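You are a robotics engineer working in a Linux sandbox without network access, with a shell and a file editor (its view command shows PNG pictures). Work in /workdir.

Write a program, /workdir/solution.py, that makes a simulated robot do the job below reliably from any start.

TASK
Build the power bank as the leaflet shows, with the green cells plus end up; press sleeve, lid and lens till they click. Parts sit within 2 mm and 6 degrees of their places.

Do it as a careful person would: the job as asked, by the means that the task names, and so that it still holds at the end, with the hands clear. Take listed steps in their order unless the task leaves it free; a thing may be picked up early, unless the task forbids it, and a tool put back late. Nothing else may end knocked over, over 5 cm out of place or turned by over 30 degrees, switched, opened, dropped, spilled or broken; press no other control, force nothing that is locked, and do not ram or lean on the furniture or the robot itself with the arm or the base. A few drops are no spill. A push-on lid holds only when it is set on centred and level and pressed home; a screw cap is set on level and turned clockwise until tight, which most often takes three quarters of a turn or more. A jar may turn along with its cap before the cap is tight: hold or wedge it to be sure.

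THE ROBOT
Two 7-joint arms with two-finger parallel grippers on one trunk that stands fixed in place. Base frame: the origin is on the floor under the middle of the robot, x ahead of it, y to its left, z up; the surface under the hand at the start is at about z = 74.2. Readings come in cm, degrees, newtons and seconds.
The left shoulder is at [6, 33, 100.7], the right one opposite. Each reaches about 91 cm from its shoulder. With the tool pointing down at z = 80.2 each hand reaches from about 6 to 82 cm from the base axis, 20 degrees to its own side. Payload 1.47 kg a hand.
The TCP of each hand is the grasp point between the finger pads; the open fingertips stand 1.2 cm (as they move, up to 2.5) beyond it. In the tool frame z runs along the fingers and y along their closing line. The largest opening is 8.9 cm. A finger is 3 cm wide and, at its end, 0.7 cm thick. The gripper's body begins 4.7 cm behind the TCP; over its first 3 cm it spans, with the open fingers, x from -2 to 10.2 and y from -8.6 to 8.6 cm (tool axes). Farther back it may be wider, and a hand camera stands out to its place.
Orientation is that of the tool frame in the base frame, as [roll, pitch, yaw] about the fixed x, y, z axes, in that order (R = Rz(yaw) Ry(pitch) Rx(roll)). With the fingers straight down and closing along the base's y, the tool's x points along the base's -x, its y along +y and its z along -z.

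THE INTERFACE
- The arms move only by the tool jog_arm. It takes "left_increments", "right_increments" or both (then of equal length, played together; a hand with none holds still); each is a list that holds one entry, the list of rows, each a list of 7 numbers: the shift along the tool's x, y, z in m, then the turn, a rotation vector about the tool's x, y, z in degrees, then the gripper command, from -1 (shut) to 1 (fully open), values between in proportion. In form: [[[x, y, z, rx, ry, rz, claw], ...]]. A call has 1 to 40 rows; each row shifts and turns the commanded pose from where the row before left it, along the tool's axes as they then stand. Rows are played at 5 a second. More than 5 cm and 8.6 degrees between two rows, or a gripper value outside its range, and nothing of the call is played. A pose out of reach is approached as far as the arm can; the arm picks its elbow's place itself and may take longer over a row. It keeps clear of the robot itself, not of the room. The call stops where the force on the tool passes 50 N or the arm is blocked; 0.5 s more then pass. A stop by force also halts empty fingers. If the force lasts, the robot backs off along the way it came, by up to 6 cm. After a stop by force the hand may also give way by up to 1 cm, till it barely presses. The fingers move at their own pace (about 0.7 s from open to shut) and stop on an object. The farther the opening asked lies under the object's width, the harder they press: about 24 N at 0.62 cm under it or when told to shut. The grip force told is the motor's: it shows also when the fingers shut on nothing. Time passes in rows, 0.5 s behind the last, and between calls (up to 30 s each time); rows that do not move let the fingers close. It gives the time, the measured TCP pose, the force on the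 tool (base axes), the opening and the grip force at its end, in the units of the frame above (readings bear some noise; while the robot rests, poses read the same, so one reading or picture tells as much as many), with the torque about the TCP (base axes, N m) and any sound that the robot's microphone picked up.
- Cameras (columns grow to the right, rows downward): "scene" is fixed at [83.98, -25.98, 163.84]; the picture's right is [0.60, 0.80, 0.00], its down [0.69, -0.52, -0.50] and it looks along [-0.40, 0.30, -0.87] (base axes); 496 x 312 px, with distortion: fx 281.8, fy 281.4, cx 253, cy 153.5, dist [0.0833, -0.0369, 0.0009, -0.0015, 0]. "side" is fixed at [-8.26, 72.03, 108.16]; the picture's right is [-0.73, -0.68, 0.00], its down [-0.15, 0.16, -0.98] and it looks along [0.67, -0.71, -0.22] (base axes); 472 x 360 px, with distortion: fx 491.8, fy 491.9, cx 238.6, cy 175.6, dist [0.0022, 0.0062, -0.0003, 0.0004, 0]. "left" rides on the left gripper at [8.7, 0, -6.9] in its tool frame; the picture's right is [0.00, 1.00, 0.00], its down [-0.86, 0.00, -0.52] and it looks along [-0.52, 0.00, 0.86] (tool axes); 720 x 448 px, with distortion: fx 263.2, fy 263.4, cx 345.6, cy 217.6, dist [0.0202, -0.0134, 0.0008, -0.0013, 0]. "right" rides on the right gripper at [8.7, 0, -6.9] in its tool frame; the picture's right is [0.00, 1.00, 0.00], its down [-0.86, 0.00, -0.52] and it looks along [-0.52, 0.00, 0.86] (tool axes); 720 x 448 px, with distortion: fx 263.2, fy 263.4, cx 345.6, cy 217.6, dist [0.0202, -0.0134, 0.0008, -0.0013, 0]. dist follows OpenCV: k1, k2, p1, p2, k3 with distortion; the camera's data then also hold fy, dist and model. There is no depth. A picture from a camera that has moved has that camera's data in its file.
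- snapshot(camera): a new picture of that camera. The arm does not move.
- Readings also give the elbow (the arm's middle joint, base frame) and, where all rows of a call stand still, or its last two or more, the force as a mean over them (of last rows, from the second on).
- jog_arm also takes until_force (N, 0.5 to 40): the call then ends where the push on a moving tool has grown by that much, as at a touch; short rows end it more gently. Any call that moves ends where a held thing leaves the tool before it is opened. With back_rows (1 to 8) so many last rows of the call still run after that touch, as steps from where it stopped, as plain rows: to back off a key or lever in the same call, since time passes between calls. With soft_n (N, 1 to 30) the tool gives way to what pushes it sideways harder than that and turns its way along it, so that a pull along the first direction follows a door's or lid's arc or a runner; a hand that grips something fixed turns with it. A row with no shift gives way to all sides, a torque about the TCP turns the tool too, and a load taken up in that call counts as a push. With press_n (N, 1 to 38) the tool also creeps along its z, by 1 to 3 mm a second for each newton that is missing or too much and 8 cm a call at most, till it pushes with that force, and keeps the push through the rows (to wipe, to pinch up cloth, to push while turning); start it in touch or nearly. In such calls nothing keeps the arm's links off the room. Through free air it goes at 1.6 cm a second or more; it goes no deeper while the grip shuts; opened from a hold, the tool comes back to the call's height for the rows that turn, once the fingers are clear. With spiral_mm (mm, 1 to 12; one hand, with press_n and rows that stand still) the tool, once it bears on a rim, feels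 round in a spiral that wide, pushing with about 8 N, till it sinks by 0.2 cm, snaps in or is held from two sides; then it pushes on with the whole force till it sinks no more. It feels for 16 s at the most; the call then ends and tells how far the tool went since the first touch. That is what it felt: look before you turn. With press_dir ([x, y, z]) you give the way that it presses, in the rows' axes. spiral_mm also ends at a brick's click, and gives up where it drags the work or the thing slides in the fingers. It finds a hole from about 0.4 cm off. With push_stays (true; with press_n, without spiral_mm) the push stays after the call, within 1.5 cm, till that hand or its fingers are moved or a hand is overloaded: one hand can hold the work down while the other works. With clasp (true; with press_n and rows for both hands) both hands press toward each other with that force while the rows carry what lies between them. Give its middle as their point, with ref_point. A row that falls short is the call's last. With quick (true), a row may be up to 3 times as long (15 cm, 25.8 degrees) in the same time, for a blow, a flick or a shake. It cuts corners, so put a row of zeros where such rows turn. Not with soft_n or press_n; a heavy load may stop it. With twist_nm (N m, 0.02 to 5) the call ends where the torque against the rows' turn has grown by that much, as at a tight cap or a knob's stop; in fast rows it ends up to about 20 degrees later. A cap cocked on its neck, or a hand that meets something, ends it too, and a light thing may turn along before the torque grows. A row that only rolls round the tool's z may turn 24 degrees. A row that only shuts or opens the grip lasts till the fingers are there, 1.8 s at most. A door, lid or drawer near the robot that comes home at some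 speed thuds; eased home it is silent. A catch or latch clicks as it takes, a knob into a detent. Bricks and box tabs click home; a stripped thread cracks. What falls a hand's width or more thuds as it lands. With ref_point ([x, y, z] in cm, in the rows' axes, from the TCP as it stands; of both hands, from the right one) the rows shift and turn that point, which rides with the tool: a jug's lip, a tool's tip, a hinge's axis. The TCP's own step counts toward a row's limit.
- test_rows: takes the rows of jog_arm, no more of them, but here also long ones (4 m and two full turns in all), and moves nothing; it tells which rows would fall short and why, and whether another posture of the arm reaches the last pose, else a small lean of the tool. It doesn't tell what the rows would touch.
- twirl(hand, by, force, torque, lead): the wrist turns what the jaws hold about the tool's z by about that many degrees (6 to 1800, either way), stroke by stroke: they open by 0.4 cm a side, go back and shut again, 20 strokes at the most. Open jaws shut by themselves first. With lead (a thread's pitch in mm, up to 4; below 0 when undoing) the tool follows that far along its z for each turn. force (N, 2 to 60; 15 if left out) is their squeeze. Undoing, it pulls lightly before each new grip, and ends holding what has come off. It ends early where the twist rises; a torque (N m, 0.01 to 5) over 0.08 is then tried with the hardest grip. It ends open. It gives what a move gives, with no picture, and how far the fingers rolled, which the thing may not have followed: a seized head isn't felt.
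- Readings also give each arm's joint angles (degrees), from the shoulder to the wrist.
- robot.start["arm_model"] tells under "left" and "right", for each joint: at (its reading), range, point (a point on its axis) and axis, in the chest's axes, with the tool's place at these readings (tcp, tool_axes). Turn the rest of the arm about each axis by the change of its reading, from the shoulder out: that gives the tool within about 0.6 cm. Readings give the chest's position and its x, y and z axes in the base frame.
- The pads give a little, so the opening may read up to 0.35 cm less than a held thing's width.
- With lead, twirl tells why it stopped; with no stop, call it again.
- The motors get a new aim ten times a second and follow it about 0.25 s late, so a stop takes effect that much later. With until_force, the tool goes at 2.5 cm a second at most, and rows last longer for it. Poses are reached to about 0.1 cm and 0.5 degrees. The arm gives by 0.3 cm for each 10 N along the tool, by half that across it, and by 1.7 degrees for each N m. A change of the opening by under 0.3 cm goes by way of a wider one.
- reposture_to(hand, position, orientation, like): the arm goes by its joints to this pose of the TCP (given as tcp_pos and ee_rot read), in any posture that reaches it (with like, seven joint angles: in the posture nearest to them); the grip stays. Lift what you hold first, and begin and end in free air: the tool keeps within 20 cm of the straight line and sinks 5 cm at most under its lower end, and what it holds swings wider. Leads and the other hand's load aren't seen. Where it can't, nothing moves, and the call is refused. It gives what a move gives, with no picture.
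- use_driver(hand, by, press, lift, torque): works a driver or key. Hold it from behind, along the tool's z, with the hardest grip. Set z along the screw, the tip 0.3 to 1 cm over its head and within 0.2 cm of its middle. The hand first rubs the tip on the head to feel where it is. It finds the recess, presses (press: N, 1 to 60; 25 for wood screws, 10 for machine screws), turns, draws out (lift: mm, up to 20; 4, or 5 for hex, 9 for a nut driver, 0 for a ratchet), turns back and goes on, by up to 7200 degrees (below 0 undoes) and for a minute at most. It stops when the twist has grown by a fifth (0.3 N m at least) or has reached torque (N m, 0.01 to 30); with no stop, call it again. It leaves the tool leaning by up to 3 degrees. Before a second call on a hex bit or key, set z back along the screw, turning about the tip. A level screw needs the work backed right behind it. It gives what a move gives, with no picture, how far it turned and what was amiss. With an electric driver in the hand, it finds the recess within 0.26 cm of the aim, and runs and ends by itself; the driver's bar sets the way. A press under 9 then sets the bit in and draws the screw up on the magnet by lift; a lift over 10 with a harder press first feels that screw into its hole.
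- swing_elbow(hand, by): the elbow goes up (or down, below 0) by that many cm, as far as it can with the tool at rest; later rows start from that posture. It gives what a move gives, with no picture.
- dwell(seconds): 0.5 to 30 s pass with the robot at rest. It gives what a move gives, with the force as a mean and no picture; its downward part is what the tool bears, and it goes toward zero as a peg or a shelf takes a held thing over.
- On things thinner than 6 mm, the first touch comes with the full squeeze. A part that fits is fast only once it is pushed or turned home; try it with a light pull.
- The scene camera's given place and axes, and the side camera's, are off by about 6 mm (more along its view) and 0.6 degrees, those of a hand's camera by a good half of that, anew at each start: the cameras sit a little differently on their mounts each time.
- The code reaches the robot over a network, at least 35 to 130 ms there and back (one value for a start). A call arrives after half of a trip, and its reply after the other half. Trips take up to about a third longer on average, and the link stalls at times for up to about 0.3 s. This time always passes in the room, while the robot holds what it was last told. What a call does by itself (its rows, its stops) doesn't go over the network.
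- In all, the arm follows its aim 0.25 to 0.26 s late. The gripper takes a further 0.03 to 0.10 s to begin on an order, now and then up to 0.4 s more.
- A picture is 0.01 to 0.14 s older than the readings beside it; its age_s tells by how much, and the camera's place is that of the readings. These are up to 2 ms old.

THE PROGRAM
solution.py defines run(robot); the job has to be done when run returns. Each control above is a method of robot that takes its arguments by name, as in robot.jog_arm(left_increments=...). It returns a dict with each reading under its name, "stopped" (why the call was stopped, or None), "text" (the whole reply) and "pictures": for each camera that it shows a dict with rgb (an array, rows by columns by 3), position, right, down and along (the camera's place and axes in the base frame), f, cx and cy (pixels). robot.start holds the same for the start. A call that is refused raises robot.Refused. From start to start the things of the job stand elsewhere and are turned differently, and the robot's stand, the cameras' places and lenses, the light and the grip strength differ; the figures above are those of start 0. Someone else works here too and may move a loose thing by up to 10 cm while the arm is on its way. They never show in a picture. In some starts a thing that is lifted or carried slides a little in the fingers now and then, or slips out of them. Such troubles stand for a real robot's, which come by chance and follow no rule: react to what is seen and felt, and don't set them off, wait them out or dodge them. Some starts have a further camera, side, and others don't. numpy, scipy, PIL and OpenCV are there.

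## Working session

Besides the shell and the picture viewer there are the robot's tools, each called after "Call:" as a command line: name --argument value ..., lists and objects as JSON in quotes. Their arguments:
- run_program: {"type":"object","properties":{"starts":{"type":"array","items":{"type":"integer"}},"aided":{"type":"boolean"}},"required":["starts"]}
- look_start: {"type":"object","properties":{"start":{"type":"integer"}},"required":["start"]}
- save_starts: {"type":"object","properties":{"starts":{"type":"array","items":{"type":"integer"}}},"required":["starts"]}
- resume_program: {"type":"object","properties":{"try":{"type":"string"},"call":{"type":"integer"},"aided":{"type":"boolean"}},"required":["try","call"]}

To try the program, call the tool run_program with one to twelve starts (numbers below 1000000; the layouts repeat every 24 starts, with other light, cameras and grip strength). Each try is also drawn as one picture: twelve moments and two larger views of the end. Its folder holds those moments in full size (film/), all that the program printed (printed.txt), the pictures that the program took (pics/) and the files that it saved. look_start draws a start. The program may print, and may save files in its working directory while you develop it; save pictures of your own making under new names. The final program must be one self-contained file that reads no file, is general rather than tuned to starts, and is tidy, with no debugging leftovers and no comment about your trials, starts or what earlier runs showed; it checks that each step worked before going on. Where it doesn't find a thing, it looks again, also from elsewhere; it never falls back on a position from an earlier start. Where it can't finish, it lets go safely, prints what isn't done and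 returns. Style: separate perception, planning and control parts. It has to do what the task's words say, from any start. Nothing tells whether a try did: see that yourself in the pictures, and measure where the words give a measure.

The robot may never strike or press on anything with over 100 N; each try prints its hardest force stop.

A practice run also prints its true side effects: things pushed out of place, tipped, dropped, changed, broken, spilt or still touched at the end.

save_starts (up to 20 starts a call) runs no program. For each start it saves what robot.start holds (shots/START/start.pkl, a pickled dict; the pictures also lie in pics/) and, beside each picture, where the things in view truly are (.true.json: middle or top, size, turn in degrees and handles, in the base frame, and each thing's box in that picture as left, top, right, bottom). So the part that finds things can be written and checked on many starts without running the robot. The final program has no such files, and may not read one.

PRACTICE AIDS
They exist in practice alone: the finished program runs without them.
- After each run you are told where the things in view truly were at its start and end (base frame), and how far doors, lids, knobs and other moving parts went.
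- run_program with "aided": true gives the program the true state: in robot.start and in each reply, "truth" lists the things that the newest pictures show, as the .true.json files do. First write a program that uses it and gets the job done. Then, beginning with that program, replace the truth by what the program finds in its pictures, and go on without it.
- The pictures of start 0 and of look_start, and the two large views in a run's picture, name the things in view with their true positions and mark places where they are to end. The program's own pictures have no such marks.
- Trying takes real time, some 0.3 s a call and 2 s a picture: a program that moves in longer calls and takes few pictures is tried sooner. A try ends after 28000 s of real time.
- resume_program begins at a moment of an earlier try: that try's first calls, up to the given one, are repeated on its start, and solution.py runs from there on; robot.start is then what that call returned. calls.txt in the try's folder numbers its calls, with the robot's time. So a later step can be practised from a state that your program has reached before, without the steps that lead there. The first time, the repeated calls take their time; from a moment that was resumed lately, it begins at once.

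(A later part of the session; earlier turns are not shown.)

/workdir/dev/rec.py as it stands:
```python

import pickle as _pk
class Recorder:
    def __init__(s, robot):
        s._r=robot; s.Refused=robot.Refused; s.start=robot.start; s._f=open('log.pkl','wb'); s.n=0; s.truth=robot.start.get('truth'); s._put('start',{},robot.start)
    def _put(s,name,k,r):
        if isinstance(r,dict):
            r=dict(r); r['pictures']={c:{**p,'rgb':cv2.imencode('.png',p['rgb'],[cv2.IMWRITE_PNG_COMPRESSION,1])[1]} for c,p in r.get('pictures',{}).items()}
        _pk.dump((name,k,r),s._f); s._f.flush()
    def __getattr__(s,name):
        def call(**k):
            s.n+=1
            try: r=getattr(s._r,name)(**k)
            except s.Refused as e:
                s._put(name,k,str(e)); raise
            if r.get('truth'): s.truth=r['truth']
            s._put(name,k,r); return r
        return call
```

View /workdir/dev/x.png

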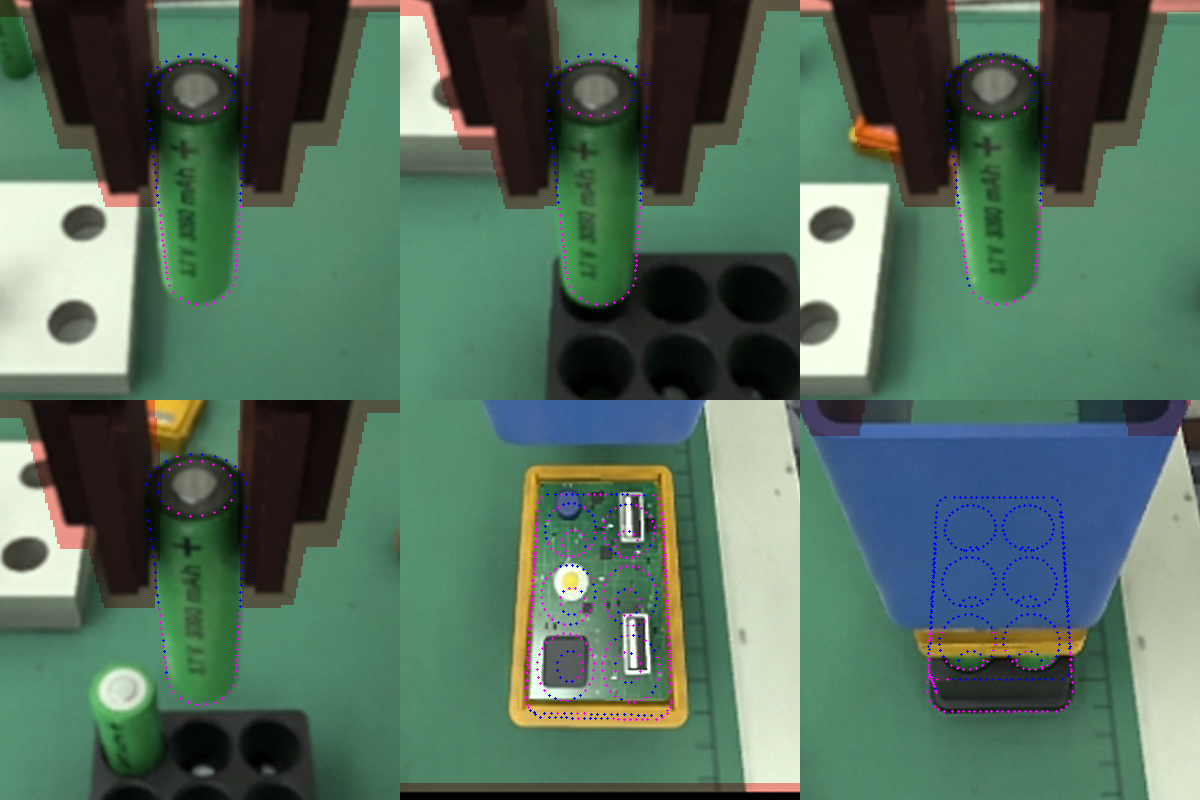

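```bash
cd /workdir && cat build.sh && wc -l src/* && cat src/a_base.py src/b_hand.py src/c_shapes.py
```

```text
#!/bin/bash
# ./build.sh        -> final solution.py ;  ./build.sh dev [extra.py] -> with recorder and trace
cd /workdir; cat src/[a-z]_*.py > solution.py
if [ "$1" = dev ]; then cat dev/rec.py dev/trace.py $2 >> solution.py; fi
python -c "import ast;ast.parse(open('solution.py').read())" && wc -l solution.py
   118 src/a_base.py
    47 src/b_hand.py
   258 src/c_shapes.py
   239 src/d_view.py
   215 src/e_fit.py
   177 src/f_find.py
   182 src/g_scene.py
   403 src/h_plan.py
   117 src/i_control.py
   300 src/j_task.py
  2056 total
"""Builds the power bank of the leaflet: foot, six green cells, cap, board, sleeve, lid, lens.

The file has five parts: geometry, the shapes of the things, perception, planning and control.
Lengths are in cm and angles in degrees. A pose is a 4 x 4 matrix, in the base frame unless
its name says otherwise. A part's own frame lies in the middle of its underside, with x along
its long side and its front towards -y.
"""
import copy
import functools
import itertools
from dataclasses import dataclass, field, replace

import cv2
import numpy as np
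from scipy import ndimage
from scipy.spatial import ConvexHull
from scipy.spatial.transform import Rotation

# ======================================================================================
# Geometry
# ======================================================================================

GROUND = 74.2
BARE_TABLE = GROUND - 0.2
X, Y, Z = np.eye(3)


def shift(x=0.0, y=0.0, z=0.0):
    pose = np.eye(4)
    pose[:3, 3] = x, y, z
    return pose


def turn(axis, degrees):
    pose = np.eye(4)
    pose[:3, :3] = Rotation.from_rotvec(np.multiply(axis, degrees), degrees=True).as_matrix()
    return pose


def motion(steps):
    """The poses for rows of three shifts and a rotation vector in degrees."""
    steps = np.asarray(steps, float)
    poses = np.zeros(steps.shape[:-1] + (4, 4))
    poses[..., :3, :3] = Rotation.from_rotvec(steps[..., 3:], degrees=True).as_matrix()
    poses[..., :3, 3] = steps[..., :3]
    poses[..., 3, 3] = 1
    return poses


def step_of(pose):
    """The inverse of motion() for one pose."""
    return np.r_[pose[:3, 3], Rotation.from_matrix(pose[:3, :3]).as_rotvec(degrees=True)]


def inverse(pose):
    return np.linalg.inv(pose)


def place(pose, points):
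    """Points of the pose's frame in the outer frame; many poses give many sets of points."""
    return np.asarray(points) @ np.swapaxes(pose[..., :3, :3], -1, -2) + \
        (pose[..., None, :3, 3] if pose.ndim > 2 else pose[:3, 3])


def unit(vectors):
    vectors = np.asarray(vectors, float)
    return vectors / np.maximum(np.linalg.norm(vectors, axis=-1, keepdims=True), 1e-9)


def wrap(degrees):
    return (degrees + 180) % 360 - 180


def yaw_of(pose):
    return np.degrees(np.arctan2(pose[1, 0], pose[0, 0]))


def tilt_of(pose):
    return np.degrees(np.arccos(np.clip(pose[2, 2], -1, 1)))


def apart(a, b):
    """The distance of two poses as seen from above."""
    return float(np.linalg.norm(a[:2, 3] - b[:2, 3]))


def angle_between(a, b):
    return float(np.linalg.norm(step_of(inverse(a) @ b)[3:]))


def untwisted(pose, like):
    """The pose turned about its own z, to come as near as it can to another."""
    seen = like[:3, :3].T @ pose[:3, :3]
    return pose @ turn(Z, np.degrees(np.arctan2(seen[0, 1] - seen[1, 0], seen[0, 0] + seen[1, 1])))


def upon(face):
    """The turn that takes z into another direction."""
    axis = np.cross(Z, face)
    return turn(unit(axis) if axis.any() else X, np.degrees(np.arccos(np.clip(face[2], -1, 1))))


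def standing(x, y, z, yaw=0.0):
    return shift(x, y, z) @ turn(Z, yaw)


def pointing_down(x, y, z, yaw, pitch=0.0, roll=0.0):
    """A tool pose. At yaw 0 the camera is on the robot's side; pitch lowers the camera."""
    return standing(x, y, z, yaw) @ turn(Y, -pitch) @ turn(X, roll) @ np.diag([-1.0, 1, -1, 1])


def grid(*axes):
    return np.stack(np.meshgrid(*axes, indexing="ij"), -1)


def ramp(values, zero, one):
    return np.clip((values - zero) / (one - zero), 0, 1)


# ======================================================================================
# Shapes
# ======================================================================================

WIDE = 8.9
PAD = 1.5


def fingertip(opening):
    """How far the fingertips stand beyond the TCP: they swing on links as they open."""
    return np.sqrt(5.5 ** 2 - (opening / 2 - 0.885) ** 2) - 3.0


def block(near, far, spacing):
    """Points on the skin of a solid between two rectangles (x0, x1, y0, y1, z)."""
    near, far = np.array(near, float), np.array(far, float)
    spans = [max(r[1] - r[0] for r in (near, far)), max(r[3] - r[2] for r in (near, far)),
             np.abs(far - near).max()]
    shares = grid(*(np.linspace(0, 1, int(np.ceil(span / spacing)) + 1) for span in spans))
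    shares = shares[((shares == 0) | (shares == 1)).any(-1)]
    r = near + shares[:, 2:] * (far - near)
    return np.c_[r[:, 0] + shares[:, 0] * (r[:, 1] - r[:, 0]),
                 r[:, 2] + shares[:, 1] * (r[:, 3] - r[:, 2]), r[:, 4]]


def finger_pieces(opening):
    """Both fingers with their links, as convex clouds of points in the tool frame."""
    y, tip = opening / 2, fingertip(opening)
    out, back = 5.5 + 0.37 * opening, -3.6 - 0.33 * opening
    one = [block((-PAD, PAD, y, y + 0.7, tip), (-PAD, PAD, y, y + 0.8, tip - 4.6), 0.5),
           block((-0.9, 0.9, y + 0.7, y + 1.4, tip - 0.9),
                 (-0.9, 0.9, y + 0.7, y + 1.4, tip - 4.6), 0.7),
           block((-1.45, 1.45, y + 0.2, y + 1.7, tip - 4.0),
                 (-1.45, 1.45, min(y, 3.0), out, back), 0.9),
           block((-0.8, 0.8, 4.0, out, back), (-0.8, 0.8, 4.0, 5.5, back - 3), 1.0)]
    return one + [piece * [1, -1, 1] for piece in one]


PALM = block((-2.0, 2.6, -4.6, 4.6, -4.4), (-2.3, 3.1, -5.4, 5.4, -6.0), 1.0)
HAND_BACK = np.vstack([
    block((-2.3, 3.1, -5.4, 5.4, -6.0), (-3.8, 3.9, -4.8, 4.8, -17.0), 1.3),
    block((-5.7, -3.2, -1.8, 1.8, -7.7), (-5.7, -3.2, -1.8, 1.8, -12.5), 1.0),
    block((7.4, 11.2, -1.6, 1.6, -6.0), (7.4, 11.2, -1.6, 1.6, -10.0), 1.0),
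    block((7.0, 8.5, -0.6, 0.6, -8.2), (3.5, 4.5, -0.6, 0.6, -11.5), 1.0),
    block((-5.0, 5.0, -5.0, 5.0, -17.0), (-9.0, 9.0, -9.0, 9.0, -27.0), 2.5)])

# Colours of faces that look up, in a picture that is scaled to give the mat its own colour.
PALETTE = {"mat": (70, 115, 90), "white": (200, 200, 190), "metal": (160, 160, 160),
           "grey": (60, 60, 60), "black": (15, 15, 15), "green": (85, 185, 90),
           "pcb": (42, 100, 58), "yellow": (200, 140, 35), "orange": (185, 90, 40),
           "blue": (40, 65, 125)}
COLOURS = list(PALETTE)


@dataclass(frozen=True)
class Prism:
    """An upright solid with rounded corners, or a hollow; `on` is the colour around it."""
    x: float
    y: float
    half_x: float
    half_y: float
    corner: float
    bottom: float
    top: float
    colour: str
    on: str = "mat"
    hollow: bool = False

    def moved(self, x, y, z):
        return replace(self, x=self.x + x, y=self.y + y, bottom=self.bottom + z, top=self.top + z)

    def covers(self, x, y):
        dx = np.maximum(np.abs(x - self.x) - self.half_x + self.corner, 0)
        dy = np.maximum(np.abs(y - self.y) - self.half_y + self.corner, 0)
        return dx * dx + dy * dy <= self.corner ** 2

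    def centre_of_corner(self, outward):
        core = np.array([self.half_x, self.half_y]) - self.corner
        return np.array([self.x, self.y]) + np.sign(outward) * core

    def outline(self, spacing=0.22):
        """Points round the prism as seen from above, and their outward directions."""
        count = 4 * int(np.pi * self.corner / 2 / spacing + 0.45)
        angles = (np.arange(count) + 0.5) * 2 * np.pi / max(count, 1)
        outward = np.c_[np.cos(angles), np.sin(angles)]
        points = [self.centre_of_corner(outward) + self.corner * outward]
        normals = [outward]
        half = np.array([self.half_x, self.half_y])
        for axis, sign in itertools.product((0, 1), (1, -1)):
            straight = half[1 - axis] - self.corner
            along = np.linspace(-straight, straight, int(2 * straight / spacing) + 2)[1:-1]
            normal = sign * np.eye(2)[axis]
            points.append([self.x, self.y] + normal * half + np.outer(along, np.eye(2)[1 - axis]))
            normals.append(np.tile(normal, (len(along), 1)))
        return np.vstack(points), np.vstack(normals)


def disc(x, y, radius, bottom, top, colour, on="mat", hollow=False):
    return Prism(x, y, radius, radius, radius, bottom, top, colour, on, hollow)


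UPRIGHT, ON_SIDE, ON_END, OVERTURNED = np.eye(4), turn(X, 90), turn(Y, 90), turn(X, 180)


class Shape:
    """What a part looks like from any side, and the room it takes.

    `mark` is the place of a triangle on its front; `rests` are the attitudes and the heights
    over the mat in which it is looked for.
    """

    CELL = 0.05

    def __init__(self, name, prisms, mark=None, rests=((UPRIGHT, 0),)):
        self.name, self.prisms, self.mark, self.rests = name, prisms, mark, rests
        self.colour = COLOURS.index(prisms[0].colour)
        self.round = all(p.x == p.y == 0 and p.corner == p.half_x for p in prisms)
        self.twofold = abs(sum(p.y for p in prisms)) < 0.01
        self.half = np.max([(abs(p.x) + p.half_x, abs(p.y) + p.half_y) for p in prisms], 0)
        self.height = max(p.top for p in prisms)
        self.middle = Z * self.height / 2
        self.radius = np.linalg.norm([*self.half, self.height / 2])
        self.origin = -np.r_[self.half, 0] - 3.5 * self.CELL
        x, y, z = (np.arange(low, high + 0.2, self.CELL)
                   for low, high in zip(self.origin, [*self.half, self.height]))
        self.voxels = np.zeros((len(x), len(y), len(z)), np.uint8)
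        for p in prisms:
            layers = self.voxels[:, :, slice(*np.searchsorted(z, [p.bottom, p.top + p.hollow / 10]))]
            layers[p.covers(x[:, None], y)] = 0 if p.hollow else COLOURS.index(p.colour) + 1
        solid = self.voxels > 0
        where = np.argwhere(solid & ~ndimage.binary_erosion(solid))
        where = where[where.sum(1) % 3 == 0]
        self.skin = self.origin + where * self.CELL
        self.skin_colours = self.voxels[tuple(where.T)] - 1
        self.cloud = self.skin[np.unique(where // 5, axis=0, return_index=True)[1]]
        self.hull = self.skin[ConvexHull(self.skin).vertices]
        self.templates = {}

    def contains(self, points):
        index = np.rint((points - self.origin) / self.CELL).astype(int)
        index = np.clip(index, 0, np.array(self.voxels.shape) - 1)
        return self.voxels[index[..., 0], index[..., 1], index[..., 2]] > 0

    def resting(self, attitude, lift=0.0):
        """The pose in which it lies on the mat in that attitude, its middle over the origin."""
        turned = attitude @ shift(*-self.middle)
        return shift(z=GROUND + lift - place(turned, self.hull)[:, 2].min()) @ turned

    def face_up(self, pose):
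        """The direction, in its own frame, that is upward in the rest nearest to a pose."""
        up = pose[2, :3]
        if self.round and abs(up[2]) < 0.7:
            return unit(up * [1, 1, 0])
        return np.where(np.arange(3) == np.abs(up).argmax(), np.sign(up), 0)

    def template(self, towards):
        """Points seen from a direction, and their colours (-1 for those beside the part)."""
        towards = tuple(np.rint(4 * unit(towards)).astype(int))
        if towards not in self.templates:
            ahead = unit(towards)
            right = unit(np.cross(ahead, [0.31, 0.17, 0.05]))
            cell = 0.15
            size = int(2 * self.radius / cell) + 12
            order = np.argsort(self.skin @ ahead)
            basis = np.array([right, np.cross(ahead, right)])
            at = np.rint((self.skin[order] - self.middle) @ basis.T / cell).astype(int) + size // 2
            nearest = np.full((size, size), -1)
            nearest[at[:, 0], at[:, 1]] = order
            gap, source = ndimage.distance_transform_edt(nearest < 0, return_indices=True)
            offset = np.moveaxis(np.indices((size, size)) - source, 0, -1) * cell
            chosen = nearest[source[0], source[1]]
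            points = self.skin[chosen] + offset @ basis
            colours = np.where(gap == 0, self.skin_colours[chosen].astype(int), -1)
            inner = ndimage.binary_erosion(nearest >= 0)
            rim = inner & ~ndimage.binary_erosion(inner, iterations=3)
            groups = [((gap > 0.9) & (gap < 3), -1)]
            groups += [(zone & (colours == colour), colour) for colour in range(len(COLOURS))
                       for zone in (rim, inner & ~rim)]
            rows = []
            for group, colour in groups:
                if group.sum() > 3:
                    count = int(min(group.sum(), 2.6 * np.sqrt(group.sum())))
                    rows.append(np.c_[np.random.default_rng(0).permutation(points[group])[:count],
                                      np.full(count, colour)])
            rows = np.vstack(rows)
            self.templates[towards] = rows[:, :3], rows[:, 3].astype(int)
        return self.templates[towards]

    def probes(self, rest):
        """Points that show from above and aslant in a rest, by their colour; and a ring round."""
        ways = [Z, 1.3 * Z + X, 1.3 * Z - X, 1.3 * Z + Y, 1.3 * Z - Y]
        templates = [self.template(way @ rest[:3, :3]) for way in ways]
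        points, colours = (np.concatenate(column) for column in zip(*templates))
        random = np.random.default_rng(0)
        groups = {colour: random.permutation(points[colours == colour])[
            :int(2.5 * np.sqrt((colours == colour).sum()))] for colour in set(colours) - {-1}}
        ring = templates[0][0][templates[0][1] < 0]
        nearest = self.cloud[np.linalg.norm(ring[:, None] - self.cloud, axis=-1).argmin(1)]
        away = (ring - nearest) @ rest[:3, :3].T * [1, 1, 0]
        return groups, ring + 0.5 * unit(away) @ rest[:3, :3]

    def edges(self, eye):
        """The edges that show from a place.

        Returns points, tangents, outward directions, the normals of the faces within, the
        prisms' numbers, and whether the prism's own wall shows beyond the edge.
        """
        rows = []
        for number, p in enumerate(self.prisms):
            if p.colour == p.on:
                continue
            flat, normal = p.outline()
            outward = np.c_[normal, 0 * normal[:, 0]]
            tall = p.top - p.bottom > 0.3 and not p.hollow
            front = (((eye[:2] - flat) * normal).sum(1) > 0) & tall
            for level, up in ((p.top, Z), (p.bottom, -Z))[:1 + tall]:
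                points = np.c_[flat, np.full(len(flat), level)]
                face, axial = (eye - points[0]) @ up > 0, np.tile(up, (len(flat), 1))
                wall = (unit(eye - points) * outward).sum(1) * (p.top - p.bottom) > 0.2
                probes = points + 0.08 * (outward * (-1 if p.hollow else 1) + (up if face else Z))
                rows.append(np.c_[points, np.cross(Z, outward), outward if face else axial,
                                  axial if face else outward, probes, np.full(len(flat), number),
                                  front & face][~front | wall & (p.half_x > 1) if face else front])
            to_eye = eye[:2] - [p.x, p.y]
            if p.top - p.bottom > 1.2 and not p.hollow and np.linalg.norm(to_eye) > 2 * p.half_x:
                levels = np.arange(p.bottom + 0.3, p.top - 0.2, 0.25)
                for sign in (1, -1):
                    centre = p.centre_of_corner(sign * np.array([-to_eye[1], to_eye[0]]))
                    line = eye[:2] - centre
                    angle = np.arctan2(line[1], line[0]) + \
                        sign * np.arccos(p.corner / np.linalg.norm(line))
                    out = np.array([np.cos(angle), np.sin(angle), 0])
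                    rows += [[np.r_[point, Z, out, out, point + 0.08 * out, number, 0]]
                             for point in np.r_[centre, 0] + p.corner * out + np.outer(levels, Z)]
        rows = np.vstack(rows)
        probes = rows[:, 12:15]
        march = probes + unit(eye - probes) * np.arange(0, 2 * self.radius, 0.1)[:, None, None]
        rows = rows[~self.contains(march).any(0)]
        return *np.split(rows[:, :12], 4, axis=1), rows[:, 15].astype(int), rows[:, 16] > 0


HOLES = [(x, y) for y in (1.1, -1.1) for x in (-2.2, 0.0, 2.2)]
FOOT = Shape("foot", [Prism(0, 0, 3.5, 2.4, 0.45, 0, 3.6, "black"),
                      Prism(0, 0, 3.8, 2.7, 0.7, 0.1, 0.75, "black"),
                      Prism(0, 0, 3.45, 2.35, 0.45, 3.5, 3.6, "grey", "grey")]
             + [disc(x, y, 0.96, 0.75, 3.55, "black", "grey", True) for x, y in HOLES]
             + [disc(x, y, 0.49, 0.7, 0.85, "metal", "black") for x, y in HOLES],
             mark=(0, -2.4, 1.9))
CELL = Shape("green cell", [disc(0, 0, 0.9, 0, 6.45, "green"),
                            disc(0, 0, 0.68, 6.4, 6.47, "white", "green")],
             rests=[(UPRIGHT, 0), (ON_END, -0.1), (turn(Y, 62), -0.1)])
CELL_PACK = Shape("cells", [prism.moved(x, y, 0) for x, y in HOLES for prism in CELL.prisms])
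CAP = Shape("cap", [Prism(0, 0, 3.5, 2.4, 0.45, 0, 1.08, "yellow"),
                    Prism(0, 0, 3.15, 2.15, 0.1, 1.08, 1.35, "yellow", "yellow"),
                    Prism(0, 0, 3.0, 2.0, 0.1, 1.08, 1.35, "yellow", "yellow", True)]
            + [Prism(0, y, 2.6, 0.35, 0.03, 1.0, 1.1, "metal", "yellow") for y in (-1.1, 1.1)])
BOARD = Shape("board", [Prism(0, 0, 2.93, 1.93, 0.2, 0, 0.1, "pcb"),
                        disc(0, 0.8, 0.52, 0.1, 0.27, "white", "pcb"),
                        disc(0, 0.8, 0.22, 0.2, 0.29, "yellow", "white"),
                        Prism(-2.0, 0.89, 0.63, 0.63, 0.2, 0.1, 0.61, "grey", "pcb"),
                        disc(2.1, 0.9, 0.37, 0.1, 0.88, "blue", "pcb")]
              + [Prism(x, -1.03, 0.71, 0.37, 0.05, bottom, top, colour, "pcb")
                 for x in (-1.6, 1.6)
                 for bottom, top, colour in ((0.1, 1.2, "pcb"), (1.2, 1.29, "metal"))],
              rests=[(UPRIGHT, 0), (UPRIGHT, 0.6), (UPRIGHT, 1.2)])
SLEEVE = Shape("sleeve", [Prism(0, 0, 3.8, 2.7, 0.7, 0, 7.7, "blue"),
                          Prism(0, 0, 3.54, 2.44, 0.5, 0, 7.7, "black", "blue", True)],
               mark=(0, -2.7, 1.2), rests=[(UPRIGHT, 0), (ON_SIDE, 0), (ON_END, 0)])
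LID = Shape("lid", [Prism(0, 0, 3.82, 2.72, 0.72, 0.3, 1.0, "white"),
                    Prism(0, 0, 3.5, 2.4, 0.45, 0, 0.3, "white", "white"),
                    disc(0, 0.8, 0.9, 0, 1.0, "black", "white", True)]
            + [Prism(x, -1.0, 0.71, 0.36, 0.03, 0, 1.0, "black", "white", True)
               for x in (-1.6, 1.6)])
LENS = Shape("lens", [disc(0, 0, 1.2, 0.6, 1.43, "orange"), disc(0, 0, 0.88, 0, 0.6, "orange"),
                      disc(0, 0, 0.93, 1.35, 1.44, "metal", "orange")])

RACK_HOLES = [(x, y) for x in (-7.2, -2.4, 2.4, 7.2) for y in (-2.4, 2.4)]
RACK = Shape("rack", [Prism(0, 0, 9.5, 4.6, 0.1, 0, 2.3, "white")]
             + [disc(x, y, 0.98, 0.5, 2.3, "grey", "white", True) for x, y in RACK_HOLES])
LEAFLET_WIDTH, LEAFLET_HEIGHT, LEAFLET_LEAN = 42.0, 27.0, 66.0


@dataclass(frozen=True)
class Step:
    """One part's place in the foot's frame, and how it gets there.

    At `entry` over its seat it begins to fit into or round the others. It is let go `drop` over
    its seat, or else pressed down with `force`.
    """
    shape: Shape
    seat: tuple
    entry: float
    force: float = 5.0
    drop: float = 0.0
    clicks: bool = False


STEPS = [Step(FOOT, (0, 0, 0), 0),
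         *(Step(CELL, (x, y, 0.75), 2.85, drop=1.6) for x, y in HOLES),
         Step(CAP, (0, 0, 6.5), 0.75),
         Step(BOARD, (0, 0, 7.6), 0.3),
         Step(SLEEVE, (0, 0, 0.8), 7.05, force=16, clicks=True),
         Step(LID, (0, 0, 8.2), 0.7, force=22, clicks=True),
         Step(LENS, (0, 0.8, 8.6), 0.6, force=12, clicks=True)]
```

```bash
cd /workdir && cat src/d_view.py src/e_fit.py
```

```text
# ======================================================================================
# Perception: pictures
# ======================================================================================


class View:
    """One picture of a hand's camera, with the lens and the place it was taken from."""

    def __init__(self, side, picture, tool, opening, mount=(0,) * 6):
        self.side, self.tool, self.opening = side, tool, opening
        self.rgb = np.ascontiguousarray(picture["rgb"])
        self.focal = np.array([picture["f"], picture.get("fy", picture["f"])], float)
        self.centre = np.array([picture["cx"], picture["cy"]], float)
        self.bend = [float(value) for value in picture.get("dist", [0] * 5)]
        self.told = shift(*picture["position"])
        self.told[:3, :3] = Rotation.from_matrix(
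            np.transpose([picture["right"], picture["down"], picture["along"]])).as_matrix()
        self.gain, self.rates, self.blinds = None, None, []
        self.correct(mount)

    def correct(self, mount):
        """Applies the camera's true seat on its mount, and masks out the hand's own fingers."""
        self.pose = self.told @ motion(mount)
        self.eye = self.pose[:3, 3]
        self.clear = np.zeros(self.rgb.shape[:2], np.uint8)
        self.clear[2:-2, 2:-2] = 1
        for piece in finger_pieces(self.opening) + [PALM]:
            hull = cv2.convexHull(np.int32(self.project(place(self.tool, piece))))
            cv2.fillConvexPoly(self.clear, hull, 0)
        self.clear = cv2.erode(self.clear, np.ones((5, 5), np.uint8))

    def project(self, points, precision=np.float64):
        back = inverse(self.pose).astype(precision)
        seen = back[:3, :3] @ points.reshape(-1, 3).T.astype(precision) + back[:3, 3:]
        x, y = flat = np.clip(seen[:2] / np.maximum(seen[2], 0.1), -3, 3)
        k1, k2, p1, p2, k3 = self.bend
        r = np.minimum(x * x + y * y, 3.0)
        flat = flat * (1 + r * (k1 + r * (k2 + r * k3)) + 2 * p2 * x + 2 * p1 * y)
        flat += np.array([[p2], [p1]], precision) * r
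        flat = flat * self.focal.astype(precision)[:, None] + self.centre.astype(precision)[:, None]
        return flat.T.reshape(points.shape[:-1] + (2,))

    def directions(self, pixels):
        """The pixels' lines of sight in the camera's own frame."""
        matrix = np.diag([*self.focal, 1.0])
        matrix[:2, 2] = self.centre
        flat = cv2.undistortPointsIter(np.reshape(pixels, (-1, 1, 2)).astype(float), matrix,
                                       np.array(self.bend), None, None, (3, 20, 1e-8)).reshape(-1, 2)
        return unit(np.c_[flat, np.ones(len(flat))])

    def sees(self, pixels):
        return sample(self.clear, pixels, cv2.INTER_NEAREST) > 0

    def mat_colour(self):
        """The colour of the mat in this picture, and the share of the picture it fills."""
        pixels = np.float32(self.rgb[::4, ::4])[self.clear[::4, ::4] > 0] + 1
        red, green, blue = pixels.T
        mat = (green > 1.2 * red) & (green > 0.9 * blue) & (blue > 0.9 * red) & (green > 35)
        return (np.median(pixels[mat], 0) if mat.any() else PALETTE["mat"]), mat.mean()

    def develop(self, gain):
        """Evens out the camera's cast and rates each pixel, 0 to 100, for each of the colours."""
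        self.gain = np.float32(gain)
        image = cv2.GaussianBlur(self.rgb * self.gain, (0, 0), 0.7) + 8
        red, blue = np.log(image[..., 0] / image[..., 1]), np.log(image[..., 2] / image[..., 1])
        light = np.log(image[..., 1] / 123)
        blown = ramp(self.rgb.min(-1).astype(np.float32), 200, 235)
        plain = np.maximum(ramp(np.hypot(red + 0.07, blue + 0.07), 0.3, 0.17), blown)
        warm = ramp(red - blue, 0.14, 0.32) * ramp(red, -0.22, -0.06) * ramp(blue, -0.05, -0.18)
        reddish = ramp(red + 0.65 * blue, -0.15, -0.08)
        bluish = ramp(blue, -0.02, 0.14) * ramp(red, -0.08, -0.2) * (1 - blown)
        dark = plain * ramp(light, -0.05, -0.35)
        rates = {
            "mat": ramp(np.hypot((red + 0.44) / 1.6, blue + 0.23), 0.1, 0.06)
            * ramp(light, -0.9, -0.6) * ramp(light, 0.6, 0.45),
            "white": plain * ramp(light, -0.15, 0.15),
            "metal": plain * ramp(light, -0.6, -0.2),
            "grey": dark,
            "black": np.maximum(dark, ramp(light, -1.0, -1.5) * (1 - bluish)),
            "green": ramp(blue - 0.43 * red, -0.11, -0.2) * ramp(red, -0.14, -0.27),
            "pcb": ramp(blue, -0.22, -0.32) * ramp(red, -0.2, -0.35),
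            "yellow": warm * (1 - reddish),
            "orange": warm * reddish,
            "blue": bluish}
        self.rates = np.stack([np.uint8(100 * rates[colour]) for colour in COLOURS], -1)

    def lookup(self, points):
        """Row and column of the points' pixels; those outside land on the masked border."""
        pixels = np.rint(self.project(points, np.float32)).astype(np.int32)
        rows, columns = self.clear.shape
        return np.clip(pixels[..., 1], 0, rows - 1), np.clip(pixels[..., 0], 0, columns - 1)

    def without(self, things):
        """This view with some things masked out."""
        view = copy.copy(self)
        view.clear = self.clear.copy()
        for thing in things:
            if (place(inverse(self.pose), thing.hull)[:, 2] > 1).all():
                hull = cv2.convexHull(np.int32(self.project(thing.hull)))
                cv2.fillConvexPoly(view.clear, hull, 0)
                cv2.polylines(view.clear, [hull], True, 0, 5)
        return view

    def behind(self, things):
        """This view, knowing of things that may hide others."""
        view = copy.copy(self)
        view.blinds = self.blinds + [copy.copy(thing) for thing in things]
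        return view

    def shows(self, points):
        """Which of the points are not hidden by the boxes round those things."""
        shown = np.ones(len(points), bool)
        for thing in self.blinds:
            back = inverse(thing.pose @ shift(*thing.shape.middle))
            start = place(back, points)
            way = place(back, self.eye) - start + 1e-9
            walls = np.sign(way) * (np.r_[thing.shape.half, thing.shape.height / 2] + 0.05)
            enter, leave = ((-walls - start) / way).max(1), ((walls - start) / way).min(1)
            shown &= np.maximum(enter, 0) + 0.25 / np.linalg.norm(way, axis=1) > np.minimum(leave, 1)
        return shown


def sample(image, pixels, how=cv2.INTER_LINEAR):
    """The image's values at any array of pixel positions; zero outside of it."""
    count = pixels.size // 2
    flat = np.zeros((-(-max(count, 1) // 1024) * 1024, 2), np.float32)
    flat[:count] = pixels.reshape(-1, 2)
    values = cv2.remap(image, flat.reshape(-1, 1024, 2), None, how)
    return values.reshape(len(flat), -1)[:count].reshape(pixels.shape[:-1] + image.shape[2:])


def landmarks(view, plane, half, cell):
    """SIFT points of the picture as laid flat on a plane: places, directions, descriptors."""
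    steps = np.arange(-half, half, cell)
    points = place(plane, grid(steps, steps, [0.0])[:, :, 0])
    pixels = view.project(points)
    steep = np.abs(unit(view.eye - points) @ plane[:3, 2]) > 0.5
    mask = cv2.erode(np.uint8(view.sees(pixels) & steep), np.ones((11, 11), np.uint8))
    flat = sample(cv2.cvtColor(view.rgb, cv2.COLOR_RGB2GRAY), pixels, cv2.INTER_CUBIC)
    sift = cv2.SIFT_create(contrastThreshold=0.012, enable_precise_upscale=True)
    found = {key.pt: key for key in sift.detect(flat, mask) if key.size > 2.5}
    keys = sorted(found.values(), key=lambda key: -key.response)[:900]
    for key in keys:
        key.angle = 0
    keys, descriptors = sift.compute(flat, keys)
    if len(keys) < 2:
        return np.zeros((2, 3)), np.zeros((2, 3)), np.zeros((2, 128), np.float32)
    places = place(plane, [(key.pt[1] * cell - half, key.pt[0] * cell - half, 0) for key in keys])
    return places, view.directions(view.project(places)), np.float32(unit(descriptors))


def pair_landmarks(marks, reach):
    """Landmarks seen in two views: both views' numbers and both directions."""
    pairs = [np.zeros((0, 8))]
    for (i, a), (j, b) in itertools.combinations(enumerate(marks), 2):
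        gap = (a[0] ** 2).sum(1)[:, None] + (b[0] ** 2).sum(1) - 2 * a[0] @ b[0].T
        likeness = np.where(gap < reach ** 2, a[2] @ b[2].T, 0)
        rows, best = np.arange(len(likeness)), likeness.argmax(1)
        mutual = likeness.argmax(0)[best] == rows
        first = likeness[rows, best]
        likeness[rows, best] = 0
        good = mutual & (first > 0.86) & (1 - first < 0.55 * (1 - likeness.max(1)))
        pairs.append(np.c_[np.tile([i, j], (good.sum(), 1)), a[1][good], b[1][best[good]]])
    pairs = np.vstack(pairs)
    return pairs[:, 0].astype(int), pairs[:, 1].astype(int), pairs[:, 2:5], pairs[:, 5:]


def intersect(first, second, from_first, from_second):
    """Where pairs of sight lines meet: the points, the miss in radians, the sine between."""
    a = np.einsum("nij,nj->ni", first[:, :3, :3], from_first)
    b = np.einsum("nij,nj->ni", second[:, :3, :3], from_second)
    base, across = second[:, :3, 3] - first[:, :3, 3], np.cross(a, b)
    sine = np.maximum(np.linalg.norm(across, axis=1), 1e-6)
    across /= sine[:, None]
    along_a = (np.cross(base, b) * across).sum(1) / sine
    along_b = (np.cross(base, a) * across).sum(1) / sine
    points = first[:, :3, 3] + (a * along_a[:, None] + base + b * along_b[:, None]) / 2
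    return points, (base * across).sum(1) / (np.hypot(along_a, along_b) + 1e-6), sine


def balance(views):
    """Finds each camera's gains, from the mat's colour, and develops the views with them."""
    gains = {}
    for side in {view.side for view in views}:
        own = [view for view in views if view.side == side]
        colours = sorted((view.mat_colour() for view in own), key=lambda found: -found[1])
        gains[side] = PALETTE["mat"] / np.median([colour for colour, _ in colours[:7]], 0)
        for view in own:
            view.develop(gains[side])
    return gains


def calibrate(views):
    """Finds how each camera sits on its hand, by making the views of the table agree.

    Each view may also differ a little from its reading. The views are corrected in place.
    """
    marks = []
    for view in views:
        ahead = unit(view.pose[:3, 2] - Z)
        middle = view.eye + ahead * (GROUND - view.eye[2]) / ahead[2]
        marks.append(landmarks(view, shift(*middle), 28, 0.085))
    i, j, from_i, from_j = pair_landmarks(marks, 3.5)
    told = np.array([view.told for view in views])
    sides = sorted({view.side for view in views})
    shares = np.c_[[[view.side == side for side in sides] for view in views], np.eye(len(views))]
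    spread = np.r_[np.tile([0.3, 0.3, 0.5, 0.4, 0.4, 0.4], len(sides)),
                   np.tile([0.04, 0.04, 0.04, 0.1, 0.1, 0.1], len(views))]
    unknown = np.zeros((shares.shape[1], 6))

    def errors(first, second):
        points, miss, sine = intersect(first, second, from_i, from_j)
        return np.c_[miss / 0.001, (points[:, 2] - GROUND) * sine / 0.06], points, sine

    for scale in (16, 16, 8, 8, 4, 4, 2, 2, 1.5, 1.5, 1.5):
        poses = told @ motion(shares @ unknown)
        error, points, sine = errors(poses[i], poses[j])
        sound = (np.abs(points[:, 2] - GROUND - 3) < 5) & (sine > 0.15)
        weight = sound[:, None] / (1 + (error / scale) ** 2) ** 2
        on_mat = np.zeros(len(i), bool)
        for k, view in enumerate(views):
            around = points[i == k, None] + 0.6 * np.array([X, Y, -X, -Y])
            on_mat[i == k] = view.rates[view.lookup(around)][..., 0].min(-1) > 50
        weight[:, 1] *= weight[:, 0] * on_mat
        jacobian = np.zeros((len(i), 2, len(unknown), 6))
        for axis, nudge in enumerate(motion(np.eye(6) * 1e-3)):
            for number, moved in ((i, errors(poses[i] @ nudge, poses[j])),
                                  (j, errors(poses[i], poses[j] @ nudge))):
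                jacobian[..., axis] += (moved[0] - error)[..., None] * shares[number, None] / 1e-3
        jacobian = jacobian.reshape(2 * len(i), -1)
        weighted = jacobian.T * weight.ravel() * 0.3
        unknown -= np.linalg.solve(weighted @ jacobian + np.diag(spread ** -2),
                                   weighted @ error.ravel() + unknown.ravel() / spread ** 2
                                   ).reshape(-1, 6)
    for view, mount in zip(views, shares @ unknown):
        view.correct(mount)
    return dict(zip(sides, unknown))


# ======================================================================================
# Perception: poses
# ======================================================================================

FREE = (0.4, 0.4, 0.4, 8, 8, 8)
LEVEL = (0.4, 0.4, 0.03, 0.4, 0.4, 8)
SEATED = (0.15, 0.15, 0.1, 1.5, 1.5, 2)
WORKSPACE = np.array([(28, -50, GROUND), (90, 56, GROUND + 10.4)])


def nudged(shape, pose, steps, axes=np.eye(4)):
    """The pose moved by small steps along the given axes, turning about the part's middle."""
    pivot = axes.copy()
    pivot[:3, 3] = place(pose, shape.middle)
    return pivot @ motion(steps) @ (inverse(pivot) @ pose)


def best_views(shape, pose, views, count):
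    """The nearest views that show most of the part."""
    points = place(pose, shape.cloud[::len(shape.cloud) // 40])
    worth = [view.clear[view.lookup(points)].mean() ** 2
             / np.linalg.norm(view.eye - points.mean(0)) ** 2 for view in views]
    return [views[k] for k in np.argsort(worth)[::-1][:count] if worth[k] > 5e-5]


class Palette:
    """The colours that some views should show of a shape near some pose."""

    def __init__(self, shape, pose, views):
        self.shape, self.samples, self.most = shape, [], 1e-9
        for view in views:
            sight = place(inverse(pose), view.eye) - shape.middle
            points, colours = shape.template(sight)
            weight = 1 / (np.linalg.norm(sight) ** 2 * len(points))
            shown = view.shows(place(pose, points))
            self.samples.append((view, points[shown], colours[shown], weight))
            self.most += weight * len(points)

    def tally(self, poses):
        """For each pose and colour, and last for the part's outside: the hits and the tries."""
        hits, tries = np.zeros((2, len(poses), len(COLOURS) + 1))
        for view, points, colours, weight in self.samples:
            rows, columns = view.lookup(place(poses, points))
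            rates = view.rates[rows, columns, np.where(colours < 0, self.shape.colour, colours)]
            clear, groups = view.clear[rows, columns], weight * np.eye(len(COLOURS) + 1)[colours]
            hits += (clear * np.where(colours < 0, 100 - rates, rates) / 100) @ groups
            tries += clear @ groups
        return hits, tries

    def likeness(self, poses):
        """How well the views bear out each of the poses, from -1 to 1."""
        hits, tries = self.tally(poses)
        return (2 * hits - tries).sum(1) / (tries.sum(1) + 0.03 * self.most)

    def verdict(self, pose):
        """A stricter figure, from 0 to 1, in which each of the colours has to be there."""
        hits, tries = (row[0] for row in self.tally(pose[None]))
        powers = np.sqrt(tries) / (np.sqrt(tries).sum() + 1e-9)
        shown = tries.sum() / self.most
        return np.prod((0.02 + hits / (tries + 1e-9)) ** powers) * ramp(shown, 0.05, 0.25)


def match_colours(shape, pose, views, spread, axes=np.eye(4), rounds=8):
    """Draws poses round the given one, ever closer round those whose colours match best."""
    random, palette = np.random.default_rng(0), Palette(shape, pose, views)
    mean, scatter = np.zeros(6), np.diag(np.square(spread, dtype=float))
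    for _ in range(rounds):
        steps = np.r_[[mean], random.multivariate_normal(mean, scatter, 110, method="cholesky")]
        score = palette.likeness(nudged(shape, pose, steps, axes))
        elite = steps[np.argsort(0.004 * ((steps / spread) ** 2).sum(1) - score)[:16]]
        scatter = 0.7 * (elite - mean).T @ (elite - mean) / len(elite) + 0.2 * scatter
        mean = elite.mean(0)
    return nudged(shape, pose, mean, axes)


class Outline:
    """The edges that one view should show of a shape near some pose."""

    def __init__(self, shape, pose, view):
        edges = shape.edges(place(inverse(pose), view.eye))
        shown = view.shows(place(pose, edges[0] + 0.1 * edges[2]))
        self.points, self.tangents, self.outward, faces, self.prisms, self.folds = (
            column[shown] for column in edges)
        own, around, bare = (np.array(column)[self.prisms] for column in zip(*[
            (PALETTE[p.colour], PALETTE[p.on], p.on == "mat") for p in shape.prisms]))
        within, beyond = (own * (0.55 + 0.45 * np.maximum(normals @ pose[2, :3], 0))[:, None]
                          for normals in (faces, self.outward))
        self.inner, self.outer = within, np.where(self.folds[:, None], beyond, around)
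        self.bare, self.view, self.image = bare & ~self.folds, view, np.float32(view.rgb)

    def contrast(self, beyond, colours):
        """How the colour should change inward across each edge, given what lies beyond it.

        A change of hue counts for more than one of brightness, which a shadow also makes.
        """
        other = self.bare & (sample(self.view.rates[..., 0], beyond) < 30) & \
            (np.linalg.norm(colours - self.inner, axis=1) > 40)
        outer = np.where(other[:, None], colours, self.outer)
        change, brighter = self.inner - outer, unit(outer)
        return unit(change - 0.8 * brighter * (change * brighter).sum(1, keepdims=True))

    def measure(self, pose, reach):
        """The edges' normals in the picture, how far off they lie, weights, and what is clear."""
        pixels, ahead, outside = (self.view.project(place(pose, self.points + 0.02 * way))
                                  for way in (0, self.tangents, self.outward))
        along = (ahead - pixels) / 0.02
        normals = unit(along[:, ::-1] * [1, -1])
        normals *= np.sign(((outside - pixels) * normals).sum(1))[:, None]
        steps = np.arange(-reach - 1.5, reach + 1.6, 0.5)
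        lines = pixels[:, None] + steps[:, None] * normals[:, None]
        profile = sample(self.image, lines + np.multiply.outer([-1, 0, 1], unit(along)[:, None]))
        profile = profile.mean(0) * self.view.gain
        profile = np.einsum("nsc,nc->ns", profile, self.contrast(lines[:, -1], profile[:, -1]))
        slope = ndimage.gaussian_filter1d(-profile, 1.4, axis=1, order=1, mode="nearest") * 2
        before, here, after = slope[:, 1:-3], slope[:, 2:-2], slope[:, 3:-1]
        peaks = np.where((here > before) & (here >= after), here, 0)
        peak = (np.sqrt(np.maximum(peaks, 0)) * np.exp(-(steps[2:-2] / reach) ** 2)).argmax(1)
        a, b, c = (values[np.arange(len(peak)), peak] for values in (before, peaks, after))
        offsets = steps[2:-2][peak] + np.clip((c - a) / np.maximum(2 * b - a - c, 1e-6), -1, 1) / 4
        clear = self.view.sees(lines[:, [1, len(steps) // 2, -2]]).all(1)
        clear = clear * np.where(self.folds, 0.4, 1)
        length = np.minimum(np.linalg.norm(along, axis=1) / 12, 1)
        return normals, offsets, ramp(b, 1.5, 10) * clear * length, clear


def match_edges(shape, pose, views, spread, axes=np.eye(4), expected=None):
    """Moves the pose till its edges lie on those of the pictures.

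    `spread` tells how far it may stray from the expected pose. Also returns the share of
    the edges in view that were found.
    """
    expected = pose if expected is None else expected
    pivot = axes.copy()
    pivot[:3, 3] = place(expected, shape.middle)
    step = step_of(inverse(pivot) @ pose @ inverse(expected) @ pivot)
    stiffness, found = np.asarray(spread, float) ** -2, 0.0
    outlines = [Outline(shape, pose, view) for view in views]
    for reach, scale in ((4, 2.5), (3, 1.5), (2.5, 1.0), (2, 0.7), (2, 0.7)):
        poses = nudged(shape, expected, step + np.r_[[np.zeros(6)], np.eye(6) * 0.01], axes)
        normal, pull, hits, shown = np.diag(stiffness), -stiffness * step, 0, 1e-9
        for outline in outlines:
            normals, offsets, weight, clear = outline.measure(poses[0], reach)
            pixels = outline.view.project(place(poses, outline.points))
            jacobian = ((pixels[1:] - pixels[0]) * normals).sum(-1) / 0.01
            hits += (clear * (weight > 0) * (np.abs(offsets) < 1.2)).sum()
            shown += clear.sum()
            weight = weight / (1 + (offsets / scale) ** 2) ** 1.5 * 0.6
            normal += (jacobian * weight) @ jacobian.T
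            pull += jacobian @ (weight * offsets)
        step, found = step + np.linalg.solve(normal, pull), hits / shown
    return nudged(shape, expected, step, axes), found


class Volume:
    """For each small cell over the table, the share of the views that show each colour there."""

    CELL, PAD = 1 / 3, 36

    def __init__(self, views):
        self.axes = [np.arange(low, high, self.CELL) for low, high in zip(*WORKSPACE)]
        points = grid(*self.axes)
        sums = np.zeros(points.shape[:3] + (len(COLOURS),), np.uint16)
        self.count = np.zeros(points.shape[:3], np.uint8)
        for view in views:
            near = tuple(slice(*np.searchsorted(axis, [at - 32, at + 32]))
                         for axis, at in zip(self.axes[:2], view.eye))
            rows, columns = view.lookup(points[near])
            clear = view.clear[rows, columns] & \
                (((points[near][..., :1, :2] - view.eye[:2]) ** 2).sum(-1) < 32 ** 2)
            sums[near] += view.rates[rows, columns] * clear[..., None]
            self.count[near] += clear
        share = sums / np.float32(100.0 * np.maximum(self.count, 2))[..., None]
        self.share = np.pad(np.transpose(share, (3, 2, 0, 1)).copy(),
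                            [(0, 0), (0, 0), (self.PAD,) * 2, (self.PAD,) * 2])

    def votes(self, colour):
        return np.moveaxis(self.share[COLOURS.index(colour), :, self.PAD:-self.PAD,
                                      self.PAD:-self.PAD], 0, -1)

    def mat(self):
        """The low and the high corner of the mat."""
        seen = self.votes("mat")[..., 0] > 0.6
        spans = [axis[seen.sum(1 - k) > 20] for k, axis in enumerate(self.axes[:2])]
        return np.transpose([(span.min(), span.max()) for span in spans])

    def mean(self, colour, points):
        """For each place on the table, the colour's mean share at points that lie so round it."""
        pad, (layers, rows, columns) = self.PAD, self.share.shape[1:]
        total = np.zeros((rows - 2 * pad, columns - 2 * pad), np.float32)
        for x, y, z in np.rint((points - Z * GROUND) / self.CELL).astype(int):
            total += self.share[colour, min(max(z, 0), layers - 1),
                                pad + x:rows - pad + x, pad + y:columns - pad + y]
        return total / len(points)

    def candidates(self, shape, number):
        """The poses at which the shape matches the colours best: so many for each of its rests."""
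        found = []
        for attitude, lift in shape.rests:
            rest = shape.resting(attitude, lift)
            groups, halo = shape.probes(rest)
            powers = np.sqrt([len(points) for points in groups.values()])
            plumb = abs(rest[2, 2]) > 0.99
            period = 1 if plumb and shape.round else 180 if plumb and shape.twofold else 360
            poses = [turn(Z, yaw) @ rest for yaw in range(0, period, 10)]
            scores = np.array([
                np.prod([(self.mean(colour, place(pose, points)) + 0.05) ** power
                         for (colour, points), power in zip(groups.items(), powers / powers.sum())],
                        axis=0) * (1 - 0.8 * self.mean(shape.colour, place(pose, halo)))
                for pose in poses])
            peaks = np.argwhere((scores == ndimage.maximum_filter(scores, 7, mode="wrap"))
                                & (scores > 0.2))
            found += [shift(self.axes[0][x], self.axes[1][y]) @ poses[k]
                      for k, x, y in peaks[np.argsort(-scores[tuple(peaks.T)])[:number]]]
        return found
```

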